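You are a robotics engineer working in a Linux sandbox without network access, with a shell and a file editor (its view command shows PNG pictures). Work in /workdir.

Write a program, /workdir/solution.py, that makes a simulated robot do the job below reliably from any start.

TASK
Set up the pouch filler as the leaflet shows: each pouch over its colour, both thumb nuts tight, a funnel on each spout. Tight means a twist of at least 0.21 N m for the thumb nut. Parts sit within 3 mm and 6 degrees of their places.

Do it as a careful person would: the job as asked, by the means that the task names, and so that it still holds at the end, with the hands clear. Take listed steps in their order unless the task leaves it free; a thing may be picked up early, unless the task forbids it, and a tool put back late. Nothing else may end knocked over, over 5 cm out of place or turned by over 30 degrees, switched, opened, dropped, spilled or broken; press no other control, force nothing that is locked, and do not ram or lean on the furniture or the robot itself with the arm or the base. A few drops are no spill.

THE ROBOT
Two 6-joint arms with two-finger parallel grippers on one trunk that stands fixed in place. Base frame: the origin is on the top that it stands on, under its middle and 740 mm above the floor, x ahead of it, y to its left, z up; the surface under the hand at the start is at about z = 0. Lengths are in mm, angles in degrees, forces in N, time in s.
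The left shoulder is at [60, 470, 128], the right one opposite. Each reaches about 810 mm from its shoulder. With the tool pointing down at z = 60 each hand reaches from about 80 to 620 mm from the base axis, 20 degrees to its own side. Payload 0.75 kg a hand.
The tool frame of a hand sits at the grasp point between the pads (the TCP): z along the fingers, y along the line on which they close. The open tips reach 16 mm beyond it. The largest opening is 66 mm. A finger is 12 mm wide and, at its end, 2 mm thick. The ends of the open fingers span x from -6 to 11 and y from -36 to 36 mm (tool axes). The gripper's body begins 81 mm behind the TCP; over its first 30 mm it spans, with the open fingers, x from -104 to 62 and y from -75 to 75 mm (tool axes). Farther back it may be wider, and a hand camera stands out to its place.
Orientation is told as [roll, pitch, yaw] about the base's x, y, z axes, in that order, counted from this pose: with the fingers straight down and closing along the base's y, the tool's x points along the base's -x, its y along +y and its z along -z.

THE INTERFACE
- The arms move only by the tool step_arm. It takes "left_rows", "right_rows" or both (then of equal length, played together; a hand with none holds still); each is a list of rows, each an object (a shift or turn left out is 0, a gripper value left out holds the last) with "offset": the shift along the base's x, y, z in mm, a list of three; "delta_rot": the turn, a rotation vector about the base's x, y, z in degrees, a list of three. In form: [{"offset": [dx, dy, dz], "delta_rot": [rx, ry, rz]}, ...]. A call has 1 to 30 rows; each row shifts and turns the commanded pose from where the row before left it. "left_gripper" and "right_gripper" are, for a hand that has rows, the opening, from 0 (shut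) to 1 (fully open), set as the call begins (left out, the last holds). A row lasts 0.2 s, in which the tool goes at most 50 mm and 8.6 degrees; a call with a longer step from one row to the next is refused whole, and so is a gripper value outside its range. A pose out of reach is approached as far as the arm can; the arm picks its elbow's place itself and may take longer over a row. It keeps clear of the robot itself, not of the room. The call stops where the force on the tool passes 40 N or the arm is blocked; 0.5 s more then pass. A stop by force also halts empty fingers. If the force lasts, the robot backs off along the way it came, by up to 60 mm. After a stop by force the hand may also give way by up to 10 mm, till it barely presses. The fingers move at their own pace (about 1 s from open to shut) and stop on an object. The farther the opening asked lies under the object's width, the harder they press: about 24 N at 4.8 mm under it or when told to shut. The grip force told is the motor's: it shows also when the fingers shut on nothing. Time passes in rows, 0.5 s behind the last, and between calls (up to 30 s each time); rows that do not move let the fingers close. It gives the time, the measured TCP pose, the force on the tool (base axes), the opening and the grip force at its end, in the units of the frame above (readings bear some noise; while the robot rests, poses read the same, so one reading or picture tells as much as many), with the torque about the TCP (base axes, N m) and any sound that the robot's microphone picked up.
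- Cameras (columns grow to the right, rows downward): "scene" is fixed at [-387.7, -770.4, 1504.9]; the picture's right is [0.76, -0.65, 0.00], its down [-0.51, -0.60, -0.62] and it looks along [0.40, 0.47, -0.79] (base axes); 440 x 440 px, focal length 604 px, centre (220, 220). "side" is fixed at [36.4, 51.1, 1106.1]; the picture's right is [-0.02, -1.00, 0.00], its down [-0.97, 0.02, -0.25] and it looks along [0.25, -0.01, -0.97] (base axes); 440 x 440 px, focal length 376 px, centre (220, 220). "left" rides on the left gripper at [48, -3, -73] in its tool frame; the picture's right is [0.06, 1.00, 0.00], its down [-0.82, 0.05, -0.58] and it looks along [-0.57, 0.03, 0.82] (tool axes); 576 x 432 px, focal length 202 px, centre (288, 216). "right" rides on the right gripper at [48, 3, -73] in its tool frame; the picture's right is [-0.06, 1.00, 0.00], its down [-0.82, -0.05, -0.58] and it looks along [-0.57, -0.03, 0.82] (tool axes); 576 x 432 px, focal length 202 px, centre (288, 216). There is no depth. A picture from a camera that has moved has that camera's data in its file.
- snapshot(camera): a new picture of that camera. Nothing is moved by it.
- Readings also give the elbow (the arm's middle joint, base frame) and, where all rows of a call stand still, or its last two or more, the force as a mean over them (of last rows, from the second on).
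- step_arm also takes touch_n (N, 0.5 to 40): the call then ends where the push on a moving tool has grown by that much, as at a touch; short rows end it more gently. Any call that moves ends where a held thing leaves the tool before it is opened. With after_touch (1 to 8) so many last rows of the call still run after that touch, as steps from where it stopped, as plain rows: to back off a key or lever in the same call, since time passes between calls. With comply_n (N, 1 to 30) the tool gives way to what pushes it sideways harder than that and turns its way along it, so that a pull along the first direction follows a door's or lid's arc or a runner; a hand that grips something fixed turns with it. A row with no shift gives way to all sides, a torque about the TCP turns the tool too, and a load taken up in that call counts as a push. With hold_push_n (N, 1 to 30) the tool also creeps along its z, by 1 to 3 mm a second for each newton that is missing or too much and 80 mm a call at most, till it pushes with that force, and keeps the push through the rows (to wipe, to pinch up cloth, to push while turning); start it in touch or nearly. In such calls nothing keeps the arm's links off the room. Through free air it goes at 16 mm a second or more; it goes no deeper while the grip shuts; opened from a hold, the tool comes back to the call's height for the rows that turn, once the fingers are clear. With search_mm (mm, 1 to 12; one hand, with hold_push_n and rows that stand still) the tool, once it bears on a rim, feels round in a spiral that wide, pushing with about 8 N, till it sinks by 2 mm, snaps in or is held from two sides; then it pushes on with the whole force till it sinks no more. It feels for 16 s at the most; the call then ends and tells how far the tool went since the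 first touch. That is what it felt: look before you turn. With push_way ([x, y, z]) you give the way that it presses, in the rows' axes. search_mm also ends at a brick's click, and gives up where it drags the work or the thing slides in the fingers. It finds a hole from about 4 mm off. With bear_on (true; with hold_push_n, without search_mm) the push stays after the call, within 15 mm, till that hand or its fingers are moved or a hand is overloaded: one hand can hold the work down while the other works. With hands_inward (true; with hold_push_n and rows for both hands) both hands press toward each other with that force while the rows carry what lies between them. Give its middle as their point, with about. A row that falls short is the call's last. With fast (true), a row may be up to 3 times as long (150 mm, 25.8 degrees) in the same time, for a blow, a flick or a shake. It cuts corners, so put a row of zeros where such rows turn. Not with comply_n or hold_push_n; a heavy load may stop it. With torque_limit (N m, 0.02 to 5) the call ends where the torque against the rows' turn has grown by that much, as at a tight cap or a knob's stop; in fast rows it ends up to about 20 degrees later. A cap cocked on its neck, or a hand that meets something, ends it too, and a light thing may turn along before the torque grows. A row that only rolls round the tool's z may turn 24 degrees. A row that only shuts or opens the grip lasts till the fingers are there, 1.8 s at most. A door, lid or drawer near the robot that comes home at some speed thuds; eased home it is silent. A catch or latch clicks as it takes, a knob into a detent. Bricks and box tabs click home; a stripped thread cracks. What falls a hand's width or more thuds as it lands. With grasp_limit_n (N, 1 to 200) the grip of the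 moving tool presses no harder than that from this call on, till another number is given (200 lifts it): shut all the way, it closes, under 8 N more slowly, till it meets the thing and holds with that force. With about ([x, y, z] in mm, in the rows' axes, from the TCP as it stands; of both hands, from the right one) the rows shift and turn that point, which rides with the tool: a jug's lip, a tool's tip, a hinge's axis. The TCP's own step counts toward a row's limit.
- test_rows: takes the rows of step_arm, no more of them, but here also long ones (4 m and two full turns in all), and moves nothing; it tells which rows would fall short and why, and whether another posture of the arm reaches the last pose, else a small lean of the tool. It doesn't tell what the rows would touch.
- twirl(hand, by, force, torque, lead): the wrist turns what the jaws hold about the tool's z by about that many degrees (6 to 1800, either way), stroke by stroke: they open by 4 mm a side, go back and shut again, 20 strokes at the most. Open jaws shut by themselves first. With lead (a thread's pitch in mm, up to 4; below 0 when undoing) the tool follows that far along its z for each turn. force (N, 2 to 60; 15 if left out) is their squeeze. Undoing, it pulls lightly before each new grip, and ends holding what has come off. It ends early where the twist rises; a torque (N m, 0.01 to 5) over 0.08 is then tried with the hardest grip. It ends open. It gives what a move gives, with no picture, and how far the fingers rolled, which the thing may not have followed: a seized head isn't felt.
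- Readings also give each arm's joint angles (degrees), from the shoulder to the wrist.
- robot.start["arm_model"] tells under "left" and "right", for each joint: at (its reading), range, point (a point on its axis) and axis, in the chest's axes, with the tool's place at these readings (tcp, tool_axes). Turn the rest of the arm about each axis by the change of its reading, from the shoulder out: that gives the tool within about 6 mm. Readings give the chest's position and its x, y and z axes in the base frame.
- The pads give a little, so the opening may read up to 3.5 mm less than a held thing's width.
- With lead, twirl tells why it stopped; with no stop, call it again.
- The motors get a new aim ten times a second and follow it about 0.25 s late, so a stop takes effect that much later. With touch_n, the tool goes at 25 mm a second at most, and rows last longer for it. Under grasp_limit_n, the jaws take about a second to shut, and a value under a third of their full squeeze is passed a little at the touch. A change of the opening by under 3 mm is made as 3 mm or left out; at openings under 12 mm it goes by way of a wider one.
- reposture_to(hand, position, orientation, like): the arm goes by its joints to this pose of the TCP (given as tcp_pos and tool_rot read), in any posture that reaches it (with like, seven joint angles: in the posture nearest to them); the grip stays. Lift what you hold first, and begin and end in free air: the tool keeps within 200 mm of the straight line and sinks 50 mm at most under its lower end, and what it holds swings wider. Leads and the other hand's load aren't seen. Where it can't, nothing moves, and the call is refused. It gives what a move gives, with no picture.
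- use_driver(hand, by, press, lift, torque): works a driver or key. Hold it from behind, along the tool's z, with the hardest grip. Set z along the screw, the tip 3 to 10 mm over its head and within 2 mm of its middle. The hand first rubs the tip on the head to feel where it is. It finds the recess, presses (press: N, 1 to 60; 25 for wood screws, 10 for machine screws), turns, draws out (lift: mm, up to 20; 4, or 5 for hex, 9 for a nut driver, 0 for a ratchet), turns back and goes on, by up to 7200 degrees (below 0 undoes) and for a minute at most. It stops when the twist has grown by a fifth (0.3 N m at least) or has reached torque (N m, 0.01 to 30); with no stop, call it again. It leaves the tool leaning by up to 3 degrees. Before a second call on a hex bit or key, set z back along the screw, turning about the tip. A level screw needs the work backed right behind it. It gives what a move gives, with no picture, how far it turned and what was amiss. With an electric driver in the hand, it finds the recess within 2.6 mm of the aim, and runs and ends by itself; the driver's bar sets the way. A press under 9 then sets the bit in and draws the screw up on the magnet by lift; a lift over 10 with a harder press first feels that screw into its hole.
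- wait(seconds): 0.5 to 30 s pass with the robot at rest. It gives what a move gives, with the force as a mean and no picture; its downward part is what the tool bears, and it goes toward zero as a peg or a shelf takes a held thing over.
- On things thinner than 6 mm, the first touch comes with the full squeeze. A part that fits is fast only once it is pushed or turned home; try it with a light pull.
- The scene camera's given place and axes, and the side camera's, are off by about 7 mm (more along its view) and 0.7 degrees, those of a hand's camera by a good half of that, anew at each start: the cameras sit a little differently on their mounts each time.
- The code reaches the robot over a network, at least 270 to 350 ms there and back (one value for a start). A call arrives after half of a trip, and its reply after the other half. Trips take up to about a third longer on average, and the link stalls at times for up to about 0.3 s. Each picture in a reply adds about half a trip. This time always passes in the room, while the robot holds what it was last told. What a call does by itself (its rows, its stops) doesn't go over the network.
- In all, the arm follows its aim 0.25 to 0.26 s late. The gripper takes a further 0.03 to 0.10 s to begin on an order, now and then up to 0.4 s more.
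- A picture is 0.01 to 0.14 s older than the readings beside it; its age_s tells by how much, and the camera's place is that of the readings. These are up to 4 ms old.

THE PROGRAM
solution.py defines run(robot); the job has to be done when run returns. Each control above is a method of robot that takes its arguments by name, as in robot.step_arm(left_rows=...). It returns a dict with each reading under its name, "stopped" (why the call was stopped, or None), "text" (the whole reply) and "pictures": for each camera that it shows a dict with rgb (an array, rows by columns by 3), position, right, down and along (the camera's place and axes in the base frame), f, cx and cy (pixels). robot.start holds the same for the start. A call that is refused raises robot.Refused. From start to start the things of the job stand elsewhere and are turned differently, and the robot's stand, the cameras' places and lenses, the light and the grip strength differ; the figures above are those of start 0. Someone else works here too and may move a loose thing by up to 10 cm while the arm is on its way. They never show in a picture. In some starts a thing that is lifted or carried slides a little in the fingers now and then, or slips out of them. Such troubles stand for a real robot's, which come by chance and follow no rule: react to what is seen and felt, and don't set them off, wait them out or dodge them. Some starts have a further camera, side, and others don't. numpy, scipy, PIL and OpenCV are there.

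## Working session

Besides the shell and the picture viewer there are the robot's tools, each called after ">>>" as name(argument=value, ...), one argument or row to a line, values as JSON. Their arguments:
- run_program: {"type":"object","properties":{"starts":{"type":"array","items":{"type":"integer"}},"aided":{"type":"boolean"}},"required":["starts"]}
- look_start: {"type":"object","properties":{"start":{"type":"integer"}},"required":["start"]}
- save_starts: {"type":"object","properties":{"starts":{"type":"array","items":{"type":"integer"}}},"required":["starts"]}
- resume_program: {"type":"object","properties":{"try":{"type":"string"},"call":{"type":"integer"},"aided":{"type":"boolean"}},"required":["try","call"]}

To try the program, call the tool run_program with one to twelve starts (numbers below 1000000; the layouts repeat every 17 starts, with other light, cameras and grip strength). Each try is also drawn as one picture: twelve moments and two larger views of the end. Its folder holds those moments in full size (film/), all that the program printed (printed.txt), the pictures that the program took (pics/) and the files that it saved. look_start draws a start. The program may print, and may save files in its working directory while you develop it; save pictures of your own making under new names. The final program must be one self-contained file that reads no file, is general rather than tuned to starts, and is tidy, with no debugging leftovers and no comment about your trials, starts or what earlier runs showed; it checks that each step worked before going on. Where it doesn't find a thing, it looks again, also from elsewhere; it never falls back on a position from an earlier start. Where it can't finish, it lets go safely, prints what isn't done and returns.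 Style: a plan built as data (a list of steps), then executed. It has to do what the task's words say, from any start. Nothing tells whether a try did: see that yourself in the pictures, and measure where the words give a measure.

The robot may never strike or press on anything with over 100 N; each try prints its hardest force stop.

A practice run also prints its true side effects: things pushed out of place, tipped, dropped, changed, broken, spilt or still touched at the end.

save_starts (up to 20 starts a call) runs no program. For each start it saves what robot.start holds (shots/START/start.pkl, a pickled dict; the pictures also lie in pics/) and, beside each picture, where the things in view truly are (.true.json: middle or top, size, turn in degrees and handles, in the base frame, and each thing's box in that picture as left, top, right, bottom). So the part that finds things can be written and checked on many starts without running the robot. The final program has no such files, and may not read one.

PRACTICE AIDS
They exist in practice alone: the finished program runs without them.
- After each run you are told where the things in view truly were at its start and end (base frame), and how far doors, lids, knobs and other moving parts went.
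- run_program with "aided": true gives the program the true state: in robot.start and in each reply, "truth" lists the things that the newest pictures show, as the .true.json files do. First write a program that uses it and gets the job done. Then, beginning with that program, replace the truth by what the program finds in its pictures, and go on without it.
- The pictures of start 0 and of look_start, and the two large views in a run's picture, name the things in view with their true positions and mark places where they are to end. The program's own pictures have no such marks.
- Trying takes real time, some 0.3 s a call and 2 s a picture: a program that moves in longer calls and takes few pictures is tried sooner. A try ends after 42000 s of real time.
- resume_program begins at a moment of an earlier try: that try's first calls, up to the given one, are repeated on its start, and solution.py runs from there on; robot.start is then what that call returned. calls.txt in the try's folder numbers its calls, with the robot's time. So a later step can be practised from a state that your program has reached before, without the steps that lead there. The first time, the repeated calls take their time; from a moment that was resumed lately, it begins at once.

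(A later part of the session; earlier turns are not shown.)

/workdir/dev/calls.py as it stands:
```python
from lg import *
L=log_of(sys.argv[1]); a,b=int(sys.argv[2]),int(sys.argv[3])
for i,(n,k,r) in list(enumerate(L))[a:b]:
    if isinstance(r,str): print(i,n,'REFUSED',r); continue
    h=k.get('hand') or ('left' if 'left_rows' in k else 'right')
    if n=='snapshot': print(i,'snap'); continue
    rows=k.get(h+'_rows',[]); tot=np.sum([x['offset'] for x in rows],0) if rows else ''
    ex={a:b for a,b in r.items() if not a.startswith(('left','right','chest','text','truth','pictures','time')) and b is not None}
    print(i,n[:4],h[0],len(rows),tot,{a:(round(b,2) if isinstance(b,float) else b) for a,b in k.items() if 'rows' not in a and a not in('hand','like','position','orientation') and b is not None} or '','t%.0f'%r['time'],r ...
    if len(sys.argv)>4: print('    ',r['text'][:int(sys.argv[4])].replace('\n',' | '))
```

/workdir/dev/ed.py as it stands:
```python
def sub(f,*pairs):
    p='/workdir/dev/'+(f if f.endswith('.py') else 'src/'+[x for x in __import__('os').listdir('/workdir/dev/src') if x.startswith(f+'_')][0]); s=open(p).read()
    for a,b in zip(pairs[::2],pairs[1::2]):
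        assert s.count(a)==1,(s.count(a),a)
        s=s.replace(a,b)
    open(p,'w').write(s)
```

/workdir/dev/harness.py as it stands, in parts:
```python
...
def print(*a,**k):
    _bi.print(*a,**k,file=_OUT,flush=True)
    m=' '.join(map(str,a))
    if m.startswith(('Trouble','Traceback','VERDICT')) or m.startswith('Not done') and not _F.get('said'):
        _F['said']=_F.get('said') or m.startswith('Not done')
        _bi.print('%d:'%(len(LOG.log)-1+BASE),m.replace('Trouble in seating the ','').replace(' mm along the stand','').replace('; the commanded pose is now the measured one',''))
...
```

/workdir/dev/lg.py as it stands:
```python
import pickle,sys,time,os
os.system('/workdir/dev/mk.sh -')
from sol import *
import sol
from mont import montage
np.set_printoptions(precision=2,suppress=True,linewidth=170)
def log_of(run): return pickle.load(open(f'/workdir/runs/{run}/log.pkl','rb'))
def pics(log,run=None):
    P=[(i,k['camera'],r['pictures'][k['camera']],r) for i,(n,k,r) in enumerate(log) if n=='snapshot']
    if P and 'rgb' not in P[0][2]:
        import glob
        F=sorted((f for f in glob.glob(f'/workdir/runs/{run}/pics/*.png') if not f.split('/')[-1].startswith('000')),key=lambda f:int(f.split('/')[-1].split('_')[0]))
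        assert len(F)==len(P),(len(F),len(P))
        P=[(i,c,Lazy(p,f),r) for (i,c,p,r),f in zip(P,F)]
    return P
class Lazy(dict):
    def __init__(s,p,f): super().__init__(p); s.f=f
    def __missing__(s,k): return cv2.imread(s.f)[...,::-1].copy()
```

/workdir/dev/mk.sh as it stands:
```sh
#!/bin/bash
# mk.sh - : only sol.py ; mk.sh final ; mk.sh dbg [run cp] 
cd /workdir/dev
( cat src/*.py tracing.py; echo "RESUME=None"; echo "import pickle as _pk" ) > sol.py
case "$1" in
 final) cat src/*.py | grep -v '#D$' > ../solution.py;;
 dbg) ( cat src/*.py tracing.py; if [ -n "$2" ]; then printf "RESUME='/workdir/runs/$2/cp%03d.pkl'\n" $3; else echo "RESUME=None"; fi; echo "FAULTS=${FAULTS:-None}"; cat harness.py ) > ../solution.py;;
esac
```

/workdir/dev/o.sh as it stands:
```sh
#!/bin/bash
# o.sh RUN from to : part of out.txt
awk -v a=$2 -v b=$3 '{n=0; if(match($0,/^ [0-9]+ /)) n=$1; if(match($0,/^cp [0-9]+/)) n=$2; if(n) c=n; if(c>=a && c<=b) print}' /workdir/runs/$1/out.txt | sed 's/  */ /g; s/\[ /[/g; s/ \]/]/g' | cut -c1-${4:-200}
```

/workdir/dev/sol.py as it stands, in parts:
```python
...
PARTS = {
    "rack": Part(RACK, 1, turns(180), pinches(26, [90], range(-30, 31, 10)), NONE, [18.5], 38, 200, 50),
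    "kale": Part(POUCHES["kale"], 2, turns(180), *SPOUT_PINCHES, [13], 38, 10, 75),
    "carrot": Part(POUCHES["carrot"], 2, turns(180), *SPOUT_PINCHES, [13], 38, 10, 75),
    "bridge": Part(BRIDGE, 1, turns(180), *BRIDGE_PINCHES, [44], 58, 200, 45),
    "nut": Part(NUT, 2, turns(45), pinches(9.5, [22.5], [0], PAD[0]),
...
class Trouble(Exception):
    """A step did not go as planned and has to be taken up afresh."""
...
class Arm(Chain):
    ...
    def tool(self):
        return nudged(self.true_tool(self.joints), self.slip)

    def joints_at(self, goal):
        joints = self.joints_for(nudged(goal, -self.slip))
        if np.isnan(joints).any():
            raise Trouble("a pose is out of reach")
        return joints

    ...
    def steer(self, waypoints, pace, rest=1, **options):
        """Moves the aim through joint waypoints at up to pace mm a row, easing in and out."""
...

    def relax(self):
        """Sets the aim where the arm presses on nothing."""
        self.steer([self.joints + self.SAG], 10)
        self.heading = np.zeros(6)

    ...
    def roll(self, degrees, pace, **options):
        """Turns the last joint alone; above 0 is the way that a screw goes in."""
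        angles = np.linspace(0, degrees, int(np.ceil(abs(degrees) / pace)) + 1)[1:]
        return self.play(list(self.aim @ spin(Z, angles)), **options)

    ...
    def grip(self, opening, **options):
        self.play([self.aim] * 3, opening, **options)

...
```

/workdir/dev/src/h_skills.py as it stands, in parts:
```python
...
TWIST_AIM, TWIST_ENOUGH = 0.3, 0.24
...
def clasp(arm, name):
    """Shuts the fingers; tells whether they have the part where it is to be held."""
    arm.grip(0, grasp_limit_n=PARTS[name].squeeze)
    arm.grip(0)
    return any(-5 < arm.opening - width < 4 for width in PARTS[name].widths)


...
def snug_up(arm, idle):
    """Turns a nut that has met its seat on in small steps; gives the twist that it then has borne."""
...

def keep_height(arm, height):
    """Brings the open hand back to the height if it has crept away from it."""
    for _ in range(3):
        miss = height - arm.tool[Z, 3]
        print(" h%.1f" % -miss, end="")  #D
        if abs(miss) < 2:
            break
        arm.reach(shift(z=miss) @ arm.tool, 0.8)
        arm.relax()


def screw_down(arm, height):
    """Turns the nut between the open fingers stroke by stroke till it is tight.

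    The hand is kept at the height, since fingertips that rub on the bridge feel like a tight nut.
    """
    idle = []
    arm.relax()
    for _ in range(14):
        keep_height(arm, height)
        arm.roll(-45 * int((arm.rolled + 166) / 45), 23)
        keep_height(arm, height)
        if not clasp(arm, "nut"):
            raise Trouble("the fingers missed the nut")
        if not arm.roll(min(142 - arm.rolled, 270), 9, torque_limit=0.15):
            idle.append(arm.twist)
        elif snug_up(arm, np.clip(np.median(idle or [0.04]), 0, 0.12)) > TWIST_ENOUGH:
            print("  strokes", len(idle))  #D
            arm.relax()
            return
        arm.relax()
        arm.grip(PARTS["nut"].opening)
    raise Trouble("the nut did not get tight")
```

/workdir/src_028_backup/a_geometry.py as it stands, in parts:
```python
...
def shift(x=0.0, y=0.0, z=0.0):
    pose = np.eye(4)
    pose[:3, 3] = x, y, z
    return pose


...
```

```bash
cd /workdir/dev; python3 calls.py 032_start187 484 530 | cut -c1-150 | sed "s/'grasp_limit_n': 200, //; s/_gripper//"; ./o.sh 032_start186 585 630 200 | cut -c1-170;  python3 calls.py 032_start186 610 665 | cut -c1-150 | sed "s/'grasp_limit_n': 200, //; s/_gripper//"
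```

```text
484 step l 2 [-2.   -2.73  0.05]  t908 [368.3, 197.1, 153.4] [1.1, -0.6, 1.1] w 45.6 0.0 
485 step l 2 [ 0.33 -1.27  2.97]  t909 [367.6, 196.8, 154.2] [-1.6, 1.1, -0.8] w 45.6 0.0 
486 step l 2 [ 1.84 -0.27  0.43]  t910 [368.1, 194.8, 155.1] [-1.1, 0.9, 0.5] w 45.6 0.1 
487 step l 2 [-1.35  0.03  3.4 ]  t912 [368.3, 195.2, 155.3] [0.2, -1.4, -0.1] w 45.6 0.1 
488 step l 8 [0. 0. 0.]  t914 [367.4, 194.4, 155.8] [-0.8, 1.3, -1.1] w 45.6 0.0 
489 step l 3 [0. 0. 0.] {'left': 0.0} t916 [368.3, 195.1, 156.3] [0.2, 1.6, 0.2] w 27.7 28.8 
490 step l 3 [0. 0. 0.] {'left': 0.0} t918 [368.4, 195.0, 156.5] [-0.3, 0.8, -0.4] w 27.7 28.3 
491 step l 30 [0. 0. 0.] {'torque_limit': 0.15} t924 [367.9, 194.1, 155.5] [-2.0, 0.6, -0.3] w 27.7 29.4 
492 step l 2 [-0.21 -0.69  0.4 ]  t926 [367.9, 194.1, 155.5] [-1.4, 0.6, -0.3] w 27.7 29.3 
493 step l 3 [0. 0. 0.] {'left': 0.7} t928 [368.3, 194.3, 155.7] [-0.7, -0.4, -0.8] w 45.6 0.1 
494 step l 12 [0. 0. 0.]  t931 [367.8, 194.3, 156.3] [-1.6, 2.3, -0.1] w 45.6 0.1 
495 step l 2 [-0.28  0.22 -2.38]  t932 [368.1, 193.9, 156.4] [-0.4, 1.1, 0.5] w 45.6 0.1 
496 step l 2 [ 0.47 -0.41  3.29]  t933 [368.7, 193.4, 158.2] [-1.8, 1.6, -1.1] w 45.6 0.0 
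497 step l 2 [-0.31  0.21 -3.51]  t934 [369.4, 192.5, 157.4] [0.6, -0.7, 1.4] w 45.6 0.0 
498 step l 2 [ 1.59 -1.59  4.56]  t936 [369.7, 192.8, 157.3] [0.1, 0.7, -1.5] w 45.6 0.0 
499 step l 2 [-0.29  0.2  -2.94]  t937 [370.3, 191.9, 157.6] [0.7, -0.8, 0.7] w 45.6 0.1 
500 step l 2 [ 1.18 -0.8   3.16]  t938 [370.2, 192.1, 158.5] [-1.4, 0.9, -1.2] w 45.6 0.0 
501 step l 3 [0. 0. 0.] {'left': 0.0} t940 [369.7, 191.6, 158.7] [-0.3, 0.5, 0.4] w 27.7 28.6 
502 step l 3 [0. 0. 0.] {'left': 0.0} t942 [369.7, 191.6, 158.6] [-0.9, 0.2, -0.6] w 27.7 28.8 
503 step l 30 [0. 0. 0.] {'torque_limit': 0.15} t949 [372.9, 195.9, 157.8] [-0.3, -0.5, -0.4] w 27.7 28.7 
504 step l 2 [2.61 4.01 0.18]  t951 [372.9, 195.9, 157.8] [-1.5, 0.5, 0.4] w 27.7 29.0 
505 step l 3 [0. 0. 0.] {'left': 0.7} t952 [373.1, 196.1, 157.9] [-0.6, 0.0, -0.1] w 45.6 0.1 
506 step l 2 [-0.29  0.19 -3.16]  t954 [374.0, 195.1, 157.9] [1.9, 0.2, 1.1] w 45.6 0.1 
507 step l 2 [ 1.39 -0.99  3.3 ]  t955 [374.2, 195.3, 157.9] [1.3, -1.0, -0.4] w 45.6 0.1 
508 step l 2 [-0.3   0.19 -3.1 ]  t956 [374.9, 194.6, 158.0] [0.7, -1.5, 0.7] w 45.6 0.1 
509 step l 2 [ 1.19 -0.69  3.22]  t958 [375.1, 194.8, 158.0] [0.1, 0.4, 0.0] w 45.6 0.0 
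510 step l 2 [-0.3   0.19 -3.12]  t959 [376.2, 193.8, 158.1] [0.5, -1.1, 1.7] w 45.6 0.0 
511 step l 2 [ 1.6  -0.99  3.25]  t960 [376.1, 194.3, 158.1] [-0.4, 2.0, -0.4] w 45.6 0.0 
512 step l 12 [0. 0. 0.]  t963 [376.1, 193.0, 160.1] [-1.0, -0.5, -0.6] w 45.6 0.0 
513 step l 2 [-0.04 -0.12 -9.99]  t965 [376.4, 192.4, 154.7] [0.2, 0.7, 1.2] w 45.6 0.0 
514 step l 2 [ 0.3  -1.33  6.61]  t966 [376.5, 192.6, 154.2] [0.0, -0.9, -0.8] w 45.6 0.1 
515 step l 3 [0. 0. 0.] {'left': 0.0} t968 [372.7, 188.3, 154.2] [-1.1, -0.1, -0.1] w 27.3 28.8 
516 step l 3 [0. 0. 0.] {'left': 0.0} t969 [372.7, 188.3, 154.2] [-1.1, -0.5, -0.7] w 27.3 29.0 
517 step l 30 [0. 0. 0.] {'torque_limit': 0.15} t979 [384.2, 199.5, 153.7] [7.9, -3.1, -5.4] w 27.4 29.6 
518 step l 5 [ 7.84  7.12 -0.98]  t980 [383.7, 199.8, 153.7] [-1.5, 0.9, 0.5] w 27.3 29.3 
519 step l 3 [0. 0. 0.] {'left': 0.7} t982 [384.0, 200.0, 153.9] [-0.4, 0.0, -0.2] w 46.3 0.0 
520 step l 12 [0. 0. 0.]  t986 [384.0, 198.9, 153.9] [-0.2, 0.1, 0.1] w 46.3 0.1 
521 step l 3 [0. 0. 0.] {'left': 0.0} t987 [378.8, 193.7, 153.6] [-1.4, -2.9, 0.4] w 28.8 29.4 
522 step l 3 [0. 0. 0.] {'left': 0.0} t989 [378.8, 193.7, 153.6] [-1.3, -2.4, -0.1] w 28.8 28.4 
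523 step l 30 [0. 0. 0.] {'torque_limit': 0.15} t996 [382.6, 198.4, 152.9] [-2.5, 1.4, 0.0] w 28.4 28.4 
524 step l 2 [-1.59 -1.12 -0.81]  t998 [382.6, 198.4, 152.9] [-1.2, -0.8, 0.3] w 28.4 28.9 
525 step l 3 [0. 0. 0.] {'left': 0.7} t999 [382.8, 198.5, 153.1] [-0.3, 0.9, -0.3] w 46.4 0.0 
526 step l 12 [0. 0. 0.]  t1003 [382.4, 198.0, 153.8] [0.3, 0.5, 0.3] w 46.4 0.1 
527 step l 3 [0. 0. 0.] {'left': 0.0} t1004 [380.5, 196.2, 153.8] [-1.0, -0.2, 0.3] w 28.9 29.0 
528 step l 3 [0. 0. 0.] {'left': 0.0} t1006 [380.5, 196.2, 153.8] [-1.0, 1.0, -0.3] w 28.9 28.9 
529 step l 30 [0. 0. 0.] {'torque_limit': 0.15} t1013 [380.7, 197.6, 152.9] [-0.3, -0.3, -0.5] w 28.2 29.3 
 596 measure bridge s0.91/73 e[1. -1. -0.] y0.1 t0.1/0 nut s0.90/27 e[2.5 -0.7 1.3] y0.0 t0.6/0 slip [0.2 -1.2 -0.3 0.1 0.3 -0.]
 result [0.9 -0.7 1.7 0.2 0.5 0.6]
cp 597 TIGHTEN right
 600 approach nut s0.86/26 e[2.1 -0.4 0.5] y0.0 t0.1/0 slip [-0.2 -0.5 -0.4 0.2 0.1 0.]
 603 approach nut s0.94/27 e[2. -0.8 1.1] y0.0 t0.1/0 slip [-0.3 -0.8 -0.3 0.1 0.1 0.]
 606 approach nut s0.97/28 e[2. -1.1 1.3] y0.0 t0.1/0 slip [-0.5 -0.9 0. 0.1 0.2 0.]
 h2.9 h2.9 h3.2 h3.2 h3.1 h3.4 twists [0. 0.04 0.07 0.03 0.03 0. 0.06 0.02 0.11 0.11] idle 0.04 0.0
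 h4.5 h3.1 h1.4 h1.5 twists [0. -0.01 0.06 -0.01 0.05 0.05 0.06 0.02 0.05 0.12] idle 0.04 0.0
 h0.8 h1.0 h-0.0 h0.2 h-0.7 h-0.6 h-1.1 h-0.1 h-0.2 h-0.5 h-1.4 h-1.1 h-1.7 h-1.2 h-2.3 h-1.6 h-1.7 twists [0. 0.3 0.25 0.33 0.37] idle 0.03 0.0
 strokes 7
610 step r 2 [ 2.28 -0.5   0.23]  t1156 [353.3, -146.3, 157.5] [-1.7, -2.1, -0.6] w 45.5 0.0 
611 step r 2 [-1.06 -0.76  2.65]  t1157 [353.6, -146.0, 158.0] [0.3, 1.1, 0.6] w 45.5 0.0 
612 step r 2 [-0.19 -0.21 -2.85]  t1158 [354.4, -145.1, 158.0] [1.0, 2.1, 1.2] w 45.5 0.0 
613 step r 2 [1.28 1.4  3.39]  t1159 [354.4, -145.1, 158.0] [-1.3, -0.9, -0.5] w 45.5 0.2 
614 step r 2 [-0.18 -0.21 -2.88]  t1161 [355.1, -144.5, 157.8] [0.9, 0.1, 0.4] w 45.5 0.1 
615 step r 2 [0.89 0.81 2.7 ]  t1162 [355.0, -144.5, 158.3] [-2.0, -1.3, -1.0] w 45.5 0.1 
616 step r 2 [-0.18 -0.21 -3.08]  t1163 [355.8, -143.5, 158.1] [-0.1, 0.9, 1.2] w 45.5 0.1 
617 step r 2 [0.88 1.2  3.41]  t1164 [356.2, -143.2, 158.1] [0.3, -0.4, 0.0] w 45.5 0.1 
618 step r 6 [0. 0. 0.]  t1167 [356.2, -143.2, 158.2] [-1.0, -0.3, -0.4] w 45.5 0.0 
619 step r 2 [-0.18 -0.21 -3.05]  t1168 [356.9, -142.3, 158.2] [0.1, 0.6, 1.0] w 45.5 0.0 
620 step r 2 [1.28 1.4  3.19]  t1169 [357.3, -141.9, 158.1] [-0.2, -0.2, 1.0] w 45.5 0.1 
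621 step r 2 [-0.18 -0.21 -3.02]  t1170 [358.1, -140.9, 158.3] [0.9, 0.9, 1.0] w 45.5 0.0 
622 step r 2 [1.38 1.6  3.16]  t1172 [357.9, -141.1, 158.3] [-1.2, -1.2, 0.4] w 45.5 0.0 
623 step r 2 [-0.18 -0.2  -3.17]  t1173 [359.0, -139.9, 158.4] [1.0, 0.7, 1.2] w 45.5 0.0 
624 step r 2 [1.08 1.2  3.3 ]  t1174 [359.2, -139.6, 159.2] [-0.1, 1.1, 0.0] w 45.5 0.1 
625 step r 3 [0. 0. 0.] {'right': 0.0} t1176 [361.3, -142.5, 159.7] [-2.1, -3.5, 4.4] w 27.3 33.3 
626 step r 3 [0. 0. 0.] {'right': 0.0} t1178 [361.3, -142.5, 159.7] [-1.9, -2.9, 3.6] w 27.3 33.2 
627 step r 30 [0. 0. 0.] {'torque_limit': 0.15} t1181 [362.2, -148.8, 159.4] [2.0, 2.4, 0.4] w 26.9 32.5 {'stopped': 'stopped in row 6 (right hand): t
628 repo r 0   t1182 [362.2, -148.8, 159.4] [0.0, 0.0, -2.1] w 26.9 32.6 
629 step r 1 [0. 0. 0.]  t1183 [362.2, -149.0, 159.3] [-1.2, -2.0, 1.2] w 26.9 33.2 
630 step r 1 [0. 0. 0.]  t1184 [362.1, -149.3, 159.3] [-2.9, -3.1, 1.2] w 26.9 32.8 
631 step r 1 [0. 0. 0.]  t1185 [362.0, -149.4, 159.4] [-2.2, -3.1, 2.5] w 26.9 33.3 
632 step r 1 [0. 0. 0.]  t1186 [361.9, -149.7, 159.4] [-2.2, -4.4, -0.2] w 26.9 33.0 
633 step r 1 [0. 0. 0.]  t1187 [361.8, -149.9, 159.4] [-3.4, -3.1, 0.3] w 26.9 32.5 
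634 step r 1 [0. 0. 0.]  t1188 [361.7, -150.6, 159.3] [-3.4, -4.5, 0.4] w 26.9 32.9 
635 step r 1 [0. 0. 0.]  t1190 [361.6, -150.9, 159.3] [-3.1, -4.7, 1.1] w 26.9 32.4 
636 step r 1 [0. 0. 0.]  t1191 [361.4, -151.1, 159.2] [-4.6, -6.5, 5.0] w 26.9 33.0 
637 step r 1 [0. 0. 0.]  t1192 [361.4, -151.2, 159.4] [-6.2, -6.8, 4.2] w 26.9 33.0 
638 step r 2 [-0.8  -2.4  -0.05]  t1193 [361.4, -151.3, 159.5] [-0.3, 0.0, -0.3] w 26.9 33.0 
639 step r 3 [0. 0. 0.] {'right': 0.7} t1195 [361.4, -151.2, 159.5] [-0.1, 0.1, 1.1] w 45.8 0.1 
640 step r 2 [-0.18 -0.19 -3.88]  t1196 [362.1, -150.1, 158.2] [1.2, 1.4, 0.2] w 45.8 0.2 
641 step r 2 [0.9  1.32 2.72]  t1197 [362.2, -150.0, 158.1] [0.4, 0.6, -0.2] w 45.8 0.0 
642 step r 2 [-0.19 -0.2  -3.02]  t1198 [362.7, -149.8, 156.4] [1.1, 1.4, 0.4] w 45.8 0.2 
643 step r 2 [0.82 0.53 1.23]  t1200 [362.6, -149.8, 156.3] [-0.4, 0.6, 0.4] w 45.8 0.0 
644 step r 2 [0. 0. 0.]  t1201 [362.7, -149.7, 156.4] [-0.5, -0.2, -0.9] w 45.8 0.0 
645 step r 3 [0. 0. 0.] {'right': 0.0} t1203 [360.6, -144.3, 156.3] [2.1, 3.6, -0.1] w 26.9 32.9 
646 step r 3 [0. 0. 0.] {'right': 0.0} t1204 [360.6, -144.3, 156.3] [1.9, 5.3, 0.5] w 26.9 32.6 
647 step r 30 [0. 0. 0.] {'torque_limit': 0.15} t1208 [358.1, -152.2, 156.4] [0.9, 0.2, 0.1] w 26.9 33.2 {'stopped': 'stopped in row 9 (right hand): t
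648 repo r 0   t1209 [358.1, -152.2, 156.3] [0.7, 0.6, 0.6] w 26.9 33.2 
649 step r 1 [0. 0. 0.]  t1210 [357.9, -152.3, 156.3] [-2.4, -2.5, -0.4] w 26.9 33.2 
650 step r 1 [0. 0. 0.]  t1211 [357.7, -152.5, 156.3] [-1.7, -3.3, 0.0] w 26.9 33.2 
651 step r 1 [0. 0. 0.]  t1212 [357.4, -152.5, 156.1] [-3.0, -2.8, -0.7] w 26.9 32.7 
652 step r 1 [0. 0. 0.]  t1213 [357.2, -152.6, 156.1] [-2.6, -3.7, 0.2] w 26.9 32.9 
653 step r 1 [0. 0. 0.]  t1214 [357.0, -152.8, 156.1] [-4.9, -4.0, -0.5] w 26.9 33.2 
654 step r 1 [0. 0. 0.]  t1216 [356.7, -152.9, 156.1] [-4.2, -4.5, 0.0] w 26.9 33.5 
655 step r 1 [0. 0. 0.]  t1217 [356.5, -153.0, 156.1] [-3.8, -3.7, -0.7] w 26.9 33.0 
656 step r 1 [0. 0. 0.]  t1218 [356.3, -153.1, 156.1] [-3.1, -4.2, 0.8] w 26.9 32.8 
657 step r 1 [0. 0. 0.]  t1219 [356.2, -153.4, 156.0] [-4.9, -6.1, 4.6] w 26.9 32.8 
658 step r 2 [-1.89 -1.19 -0.45]  t1220 [356.1, -153.4, 156.0] [-0.5, 0.2, 0.0] w 26.9 32.8 
659 step r 3 [0. 0. 0.] {'right': 0.7} t1222 [356.6, -153.0, 155.9] [1.4, 0.5, 0.5] w 45.8 0.1 
660 step r 4 [0. 0. 0.]  t1224 [356.6, -152.8, 156.1] [-0.6, 1.0, 0.1] w 45.8 0.0 
661 step r 3 [0. 0. 0.] {'right': 0.0} t1225 [350.6, -147.0, 156.0] [-1.5, 2.5, 0.1] w 29.7 32.5 
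662 step r 3 [0. 0. 0.] {'right': 0.0} t1227 [350.7, -147.0, 156.0] [-1.7, 2.1, 0.2] w 29.7 33.2 
663 step r 30 [0. 0. 0.] {'torque_limit': 0.15} t1234 [352.8, -145.7, 155.1] [2.9, 6.6, -1.8] w 27.6 33.0 
664 step r 2 [-3.41  7.73 -0.83]  t1235 [352.8, -145.8, 155.0] [-0.3, 0.2, 0.1] w 27.6 33.2 
```

```bash
cd /workdir/dev; python3 - <<'EOF'
import re
p='src/h_skills.py'; s=open(p).read()
a=s.index('def keep_height'); 
s=s[:a]+'''def screw_down(arm, height):
    """Turns the nut between the open fingers stroke by stroke till it is tight.

    The hand stays at the height, since fingertips that rub on the bridge feel like a tight nut.
    """
    idle = []
    for _ in range(14):
        arm.relax(lift=height - arm.tool[Z, 3])
        arm.grip(PARTS["nut"].opening)
        arm.roll(-45 * int((arm.rolled + 166) / 45), 23)
        print(" h%.1f" % (arm.tool[Z, 3] - height), end="")  #D
        if not clasp(arm, "nut"):
            raise Trouble("the fingers missed the nut")
        if not arm.roll(min(142 - arm.rolled, 270), 9, torque_limit=0.15):
            idle.append(arm.twist)
        elif snug_up(arm, np.clip(np.median(idle or [0.04]), 0, 0.12)) > TWIST_ENOUGH:
            print("  strokes", len(idle))  #D
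            arm.relax()
            return
    raise Trouble("the nut did not get tight")
'''
open(p,'w').write(s)
from ed import sub
sub('f','''    def relax(self):
        """Sets the aim where the arm presses on nothing."""
        self.steer([self.joints + self.SAG], 10)
''','''    def relax(self, lift=0.0):
        """Sets the aim where the arm presses on nothing, or this much higher."""
        joints = self.joints_at(shift(z=lift) @ self.tool) if lift else self.joints
        self.steer([joints + self.SAG], 10)
''')
EOF
tail -32 src/h_skills.py | head -14; sed -n 95,168p src/a_geometry.py
```

```text
def snug_up(arm, idle):
    """Turns a nut that has met its seat on in small steps; gives the twist that it then has borne."""
    opening, twists = arm.opening, [0.0]
    while len(twists) < 10:
        arm.roll(2, 2)
        twists.append(arm.twist - idle)
        if np.mean(twists[-2:]) > TWIST_AIM or arm.opening > opening + 0.6:
            break
    print("  twists", np.round(twists, 2), "idle %.2f" % idle, arm.opening - opening)  #D
    return np.convolve(twists, [0.5, 0.5]).max()


def screw_down(arm, height):
    """Turns the nut between the open fingers stroke by stroke till it is tight.

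    SPREAD = np.array([1, 1, 1, 3, 2, 3, 3, 3, 3, 5, 5, 5, 0.5, 0.5, 0.5])

    def __init__(self, side, mount):
        self.side = side
        self.shoulder = SHOULDER * (1, side, 1)
        self.signs = np.array([-side, 1, 1, -side, 1, -side])
        self.given_mount = mount
        self.error = np.zeros(15)

    def frames(self, joints):
        """The poses of the six links and of the tool, as the readings tell them."""
        q = np.moveaxis(joints * self.signs, -1, 0)
        links = [shift(*self.shoulder) @ spin(Z, q[0]), spin(Y, q[1]),
                 shift(ELBOW_OFFSET, 0, UPPER_ARM) @ spin(Y, q[2] - 90),
                 shift(FOREARM) @ spin(X, q[3]), spin(Y, q[4]), spin(X, q[5]),
                 shift(HAND) @ spin(Y, 90)]
        return list(itertools.accumulate(links, np.matmul))

    def solve(self, tool):
        """The joint angles that read as this tool pose; NaN where it is out of reach."""
        x, y, z = np.moveaxis(tool[..., :3, 3] - HAND * tool[..., :3, 2] - self.shoulder, -1, 0)
        reach, upper = np.hypot(x, y), np.hypot(UPPER_ARM, ELBOW_OFFSET)
        crank = np.arctan2(ELBOW_OFFSET, UPPER_ARM)
        cosine = (reach**2 + z**2 - upper**2 - FOREARM**2) / (2 * upper * FOREARM)
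        bend = np.arccos(np.where(abs(cosine) <= 1, cosine, np.nan))
        lean = np.arctan2(reach, z) - np.arctan2(FOREARM * np.sin(bend), upper + FOREARM * cosine)
        arm = np.degrees([np.arctan2(y, x), lean - crank, bend + crank])
        m = spin(Y, 90 - arm[1] - arm[2]) @ spin(Z, -arm[0]) @ tool @ spin(Y, -90)
        wrist = np.degrees([np.arctan2(m[..., 1, 0], -m[..., 2, 0]),
                            np.arccos(np.clip(m[..., 0, 0], -1, 1)),
                            np.arctan2(m[..., 0, 1], m[..., 0, 2])])
        return np.moveaxis(np.concatenate([arm, wrist]), 0, -1) * self.signs

    def true_frames(self, joints):
        return [shift(*self.error[6:9]) @ f for f in self.frames(joints + self.error[:6])]

    def true_tool(self, joints):
        return self.true_frames(joints)[-1]

    def joints_for(self, tool):
        """The joint readings at which the tool truly has this pose."""
        return self.solve(shift(*-self.error[6:9]) @ tool) - self.error[:6]

    def above(self, tool, height):
        """The tool pose this much higher; at full stretch it leans outward, which keeps the wrist in reach."""
        wrist = tool[..., :3, 3] - HAND * tool[..., :3, 2] - self.shoulder - self.error[6:9]
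        excess = norm(wrist + height * UP, axis=-1) - np.maximum(norm(wrist, axis=-1), STRETCH)
        lean = unit(np.cross(tool[..., :3, 2], wrist)) * np.maximum(excess, 0)[..., None] / 3
        steps = np.concatenate([0 * lean + height * UP, lean], -1)
        return nudged(tool.reshape(-1, 4, 4), steps.reshape(-1, 6)).reshape(tool.shape)

    @property
    def mount(self):
        return nudged(self.given_mount, self.error[9:])


def off_waist(points):
    """How far the points are from the nearer arm's first axis."""
    return np.hypot(points[..., X] - SHOULDER[X], abs(points[..., Y]) - SHOULDER[Y])


def read_tool(reading, hand):
    pose = shift(*reading[hand + "_tcp_pos"])
    pose[:3, :3] = Rotation.from_euler("xyz", reading[hand + "_tool_rot"], degrees=True).as_matrix()
    return pose @ FINGERS_DOWN


def read_camera(picture):
    pose = shift(*picture["position"])
    axes = np.array([picture["right"], picture["down"], picture["along"]]).T
    u, _, v = np.linalg.svd(axes)
    pose[:3, :3] = u @ v
    return pose
```

```bash
cd /workdir/dev; ./mk.sh dbg; python3 -c "import ast;ast.parse(open('/workdir/solution.py').read())"; grep -n "def nudged" -A8 src/a_geometry.py
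```

```text
54:def nudged(pose, step):
55-    """The pose shifted by step[:3] and turned about its own origin by step[3:]."""
56-    result = pose + np.zeros(step.shape[:-1] + (4, 4))
57-    result[..., :3, :3] = Rotation.from_rotvec(np.radians(step[..., 3:])).as_matrix() @ pose[..., :3, :3]
58-    result[..., :3, 3] += step[..., :3]
59-    return result
60-
61-
62-def gap(start, end):
```

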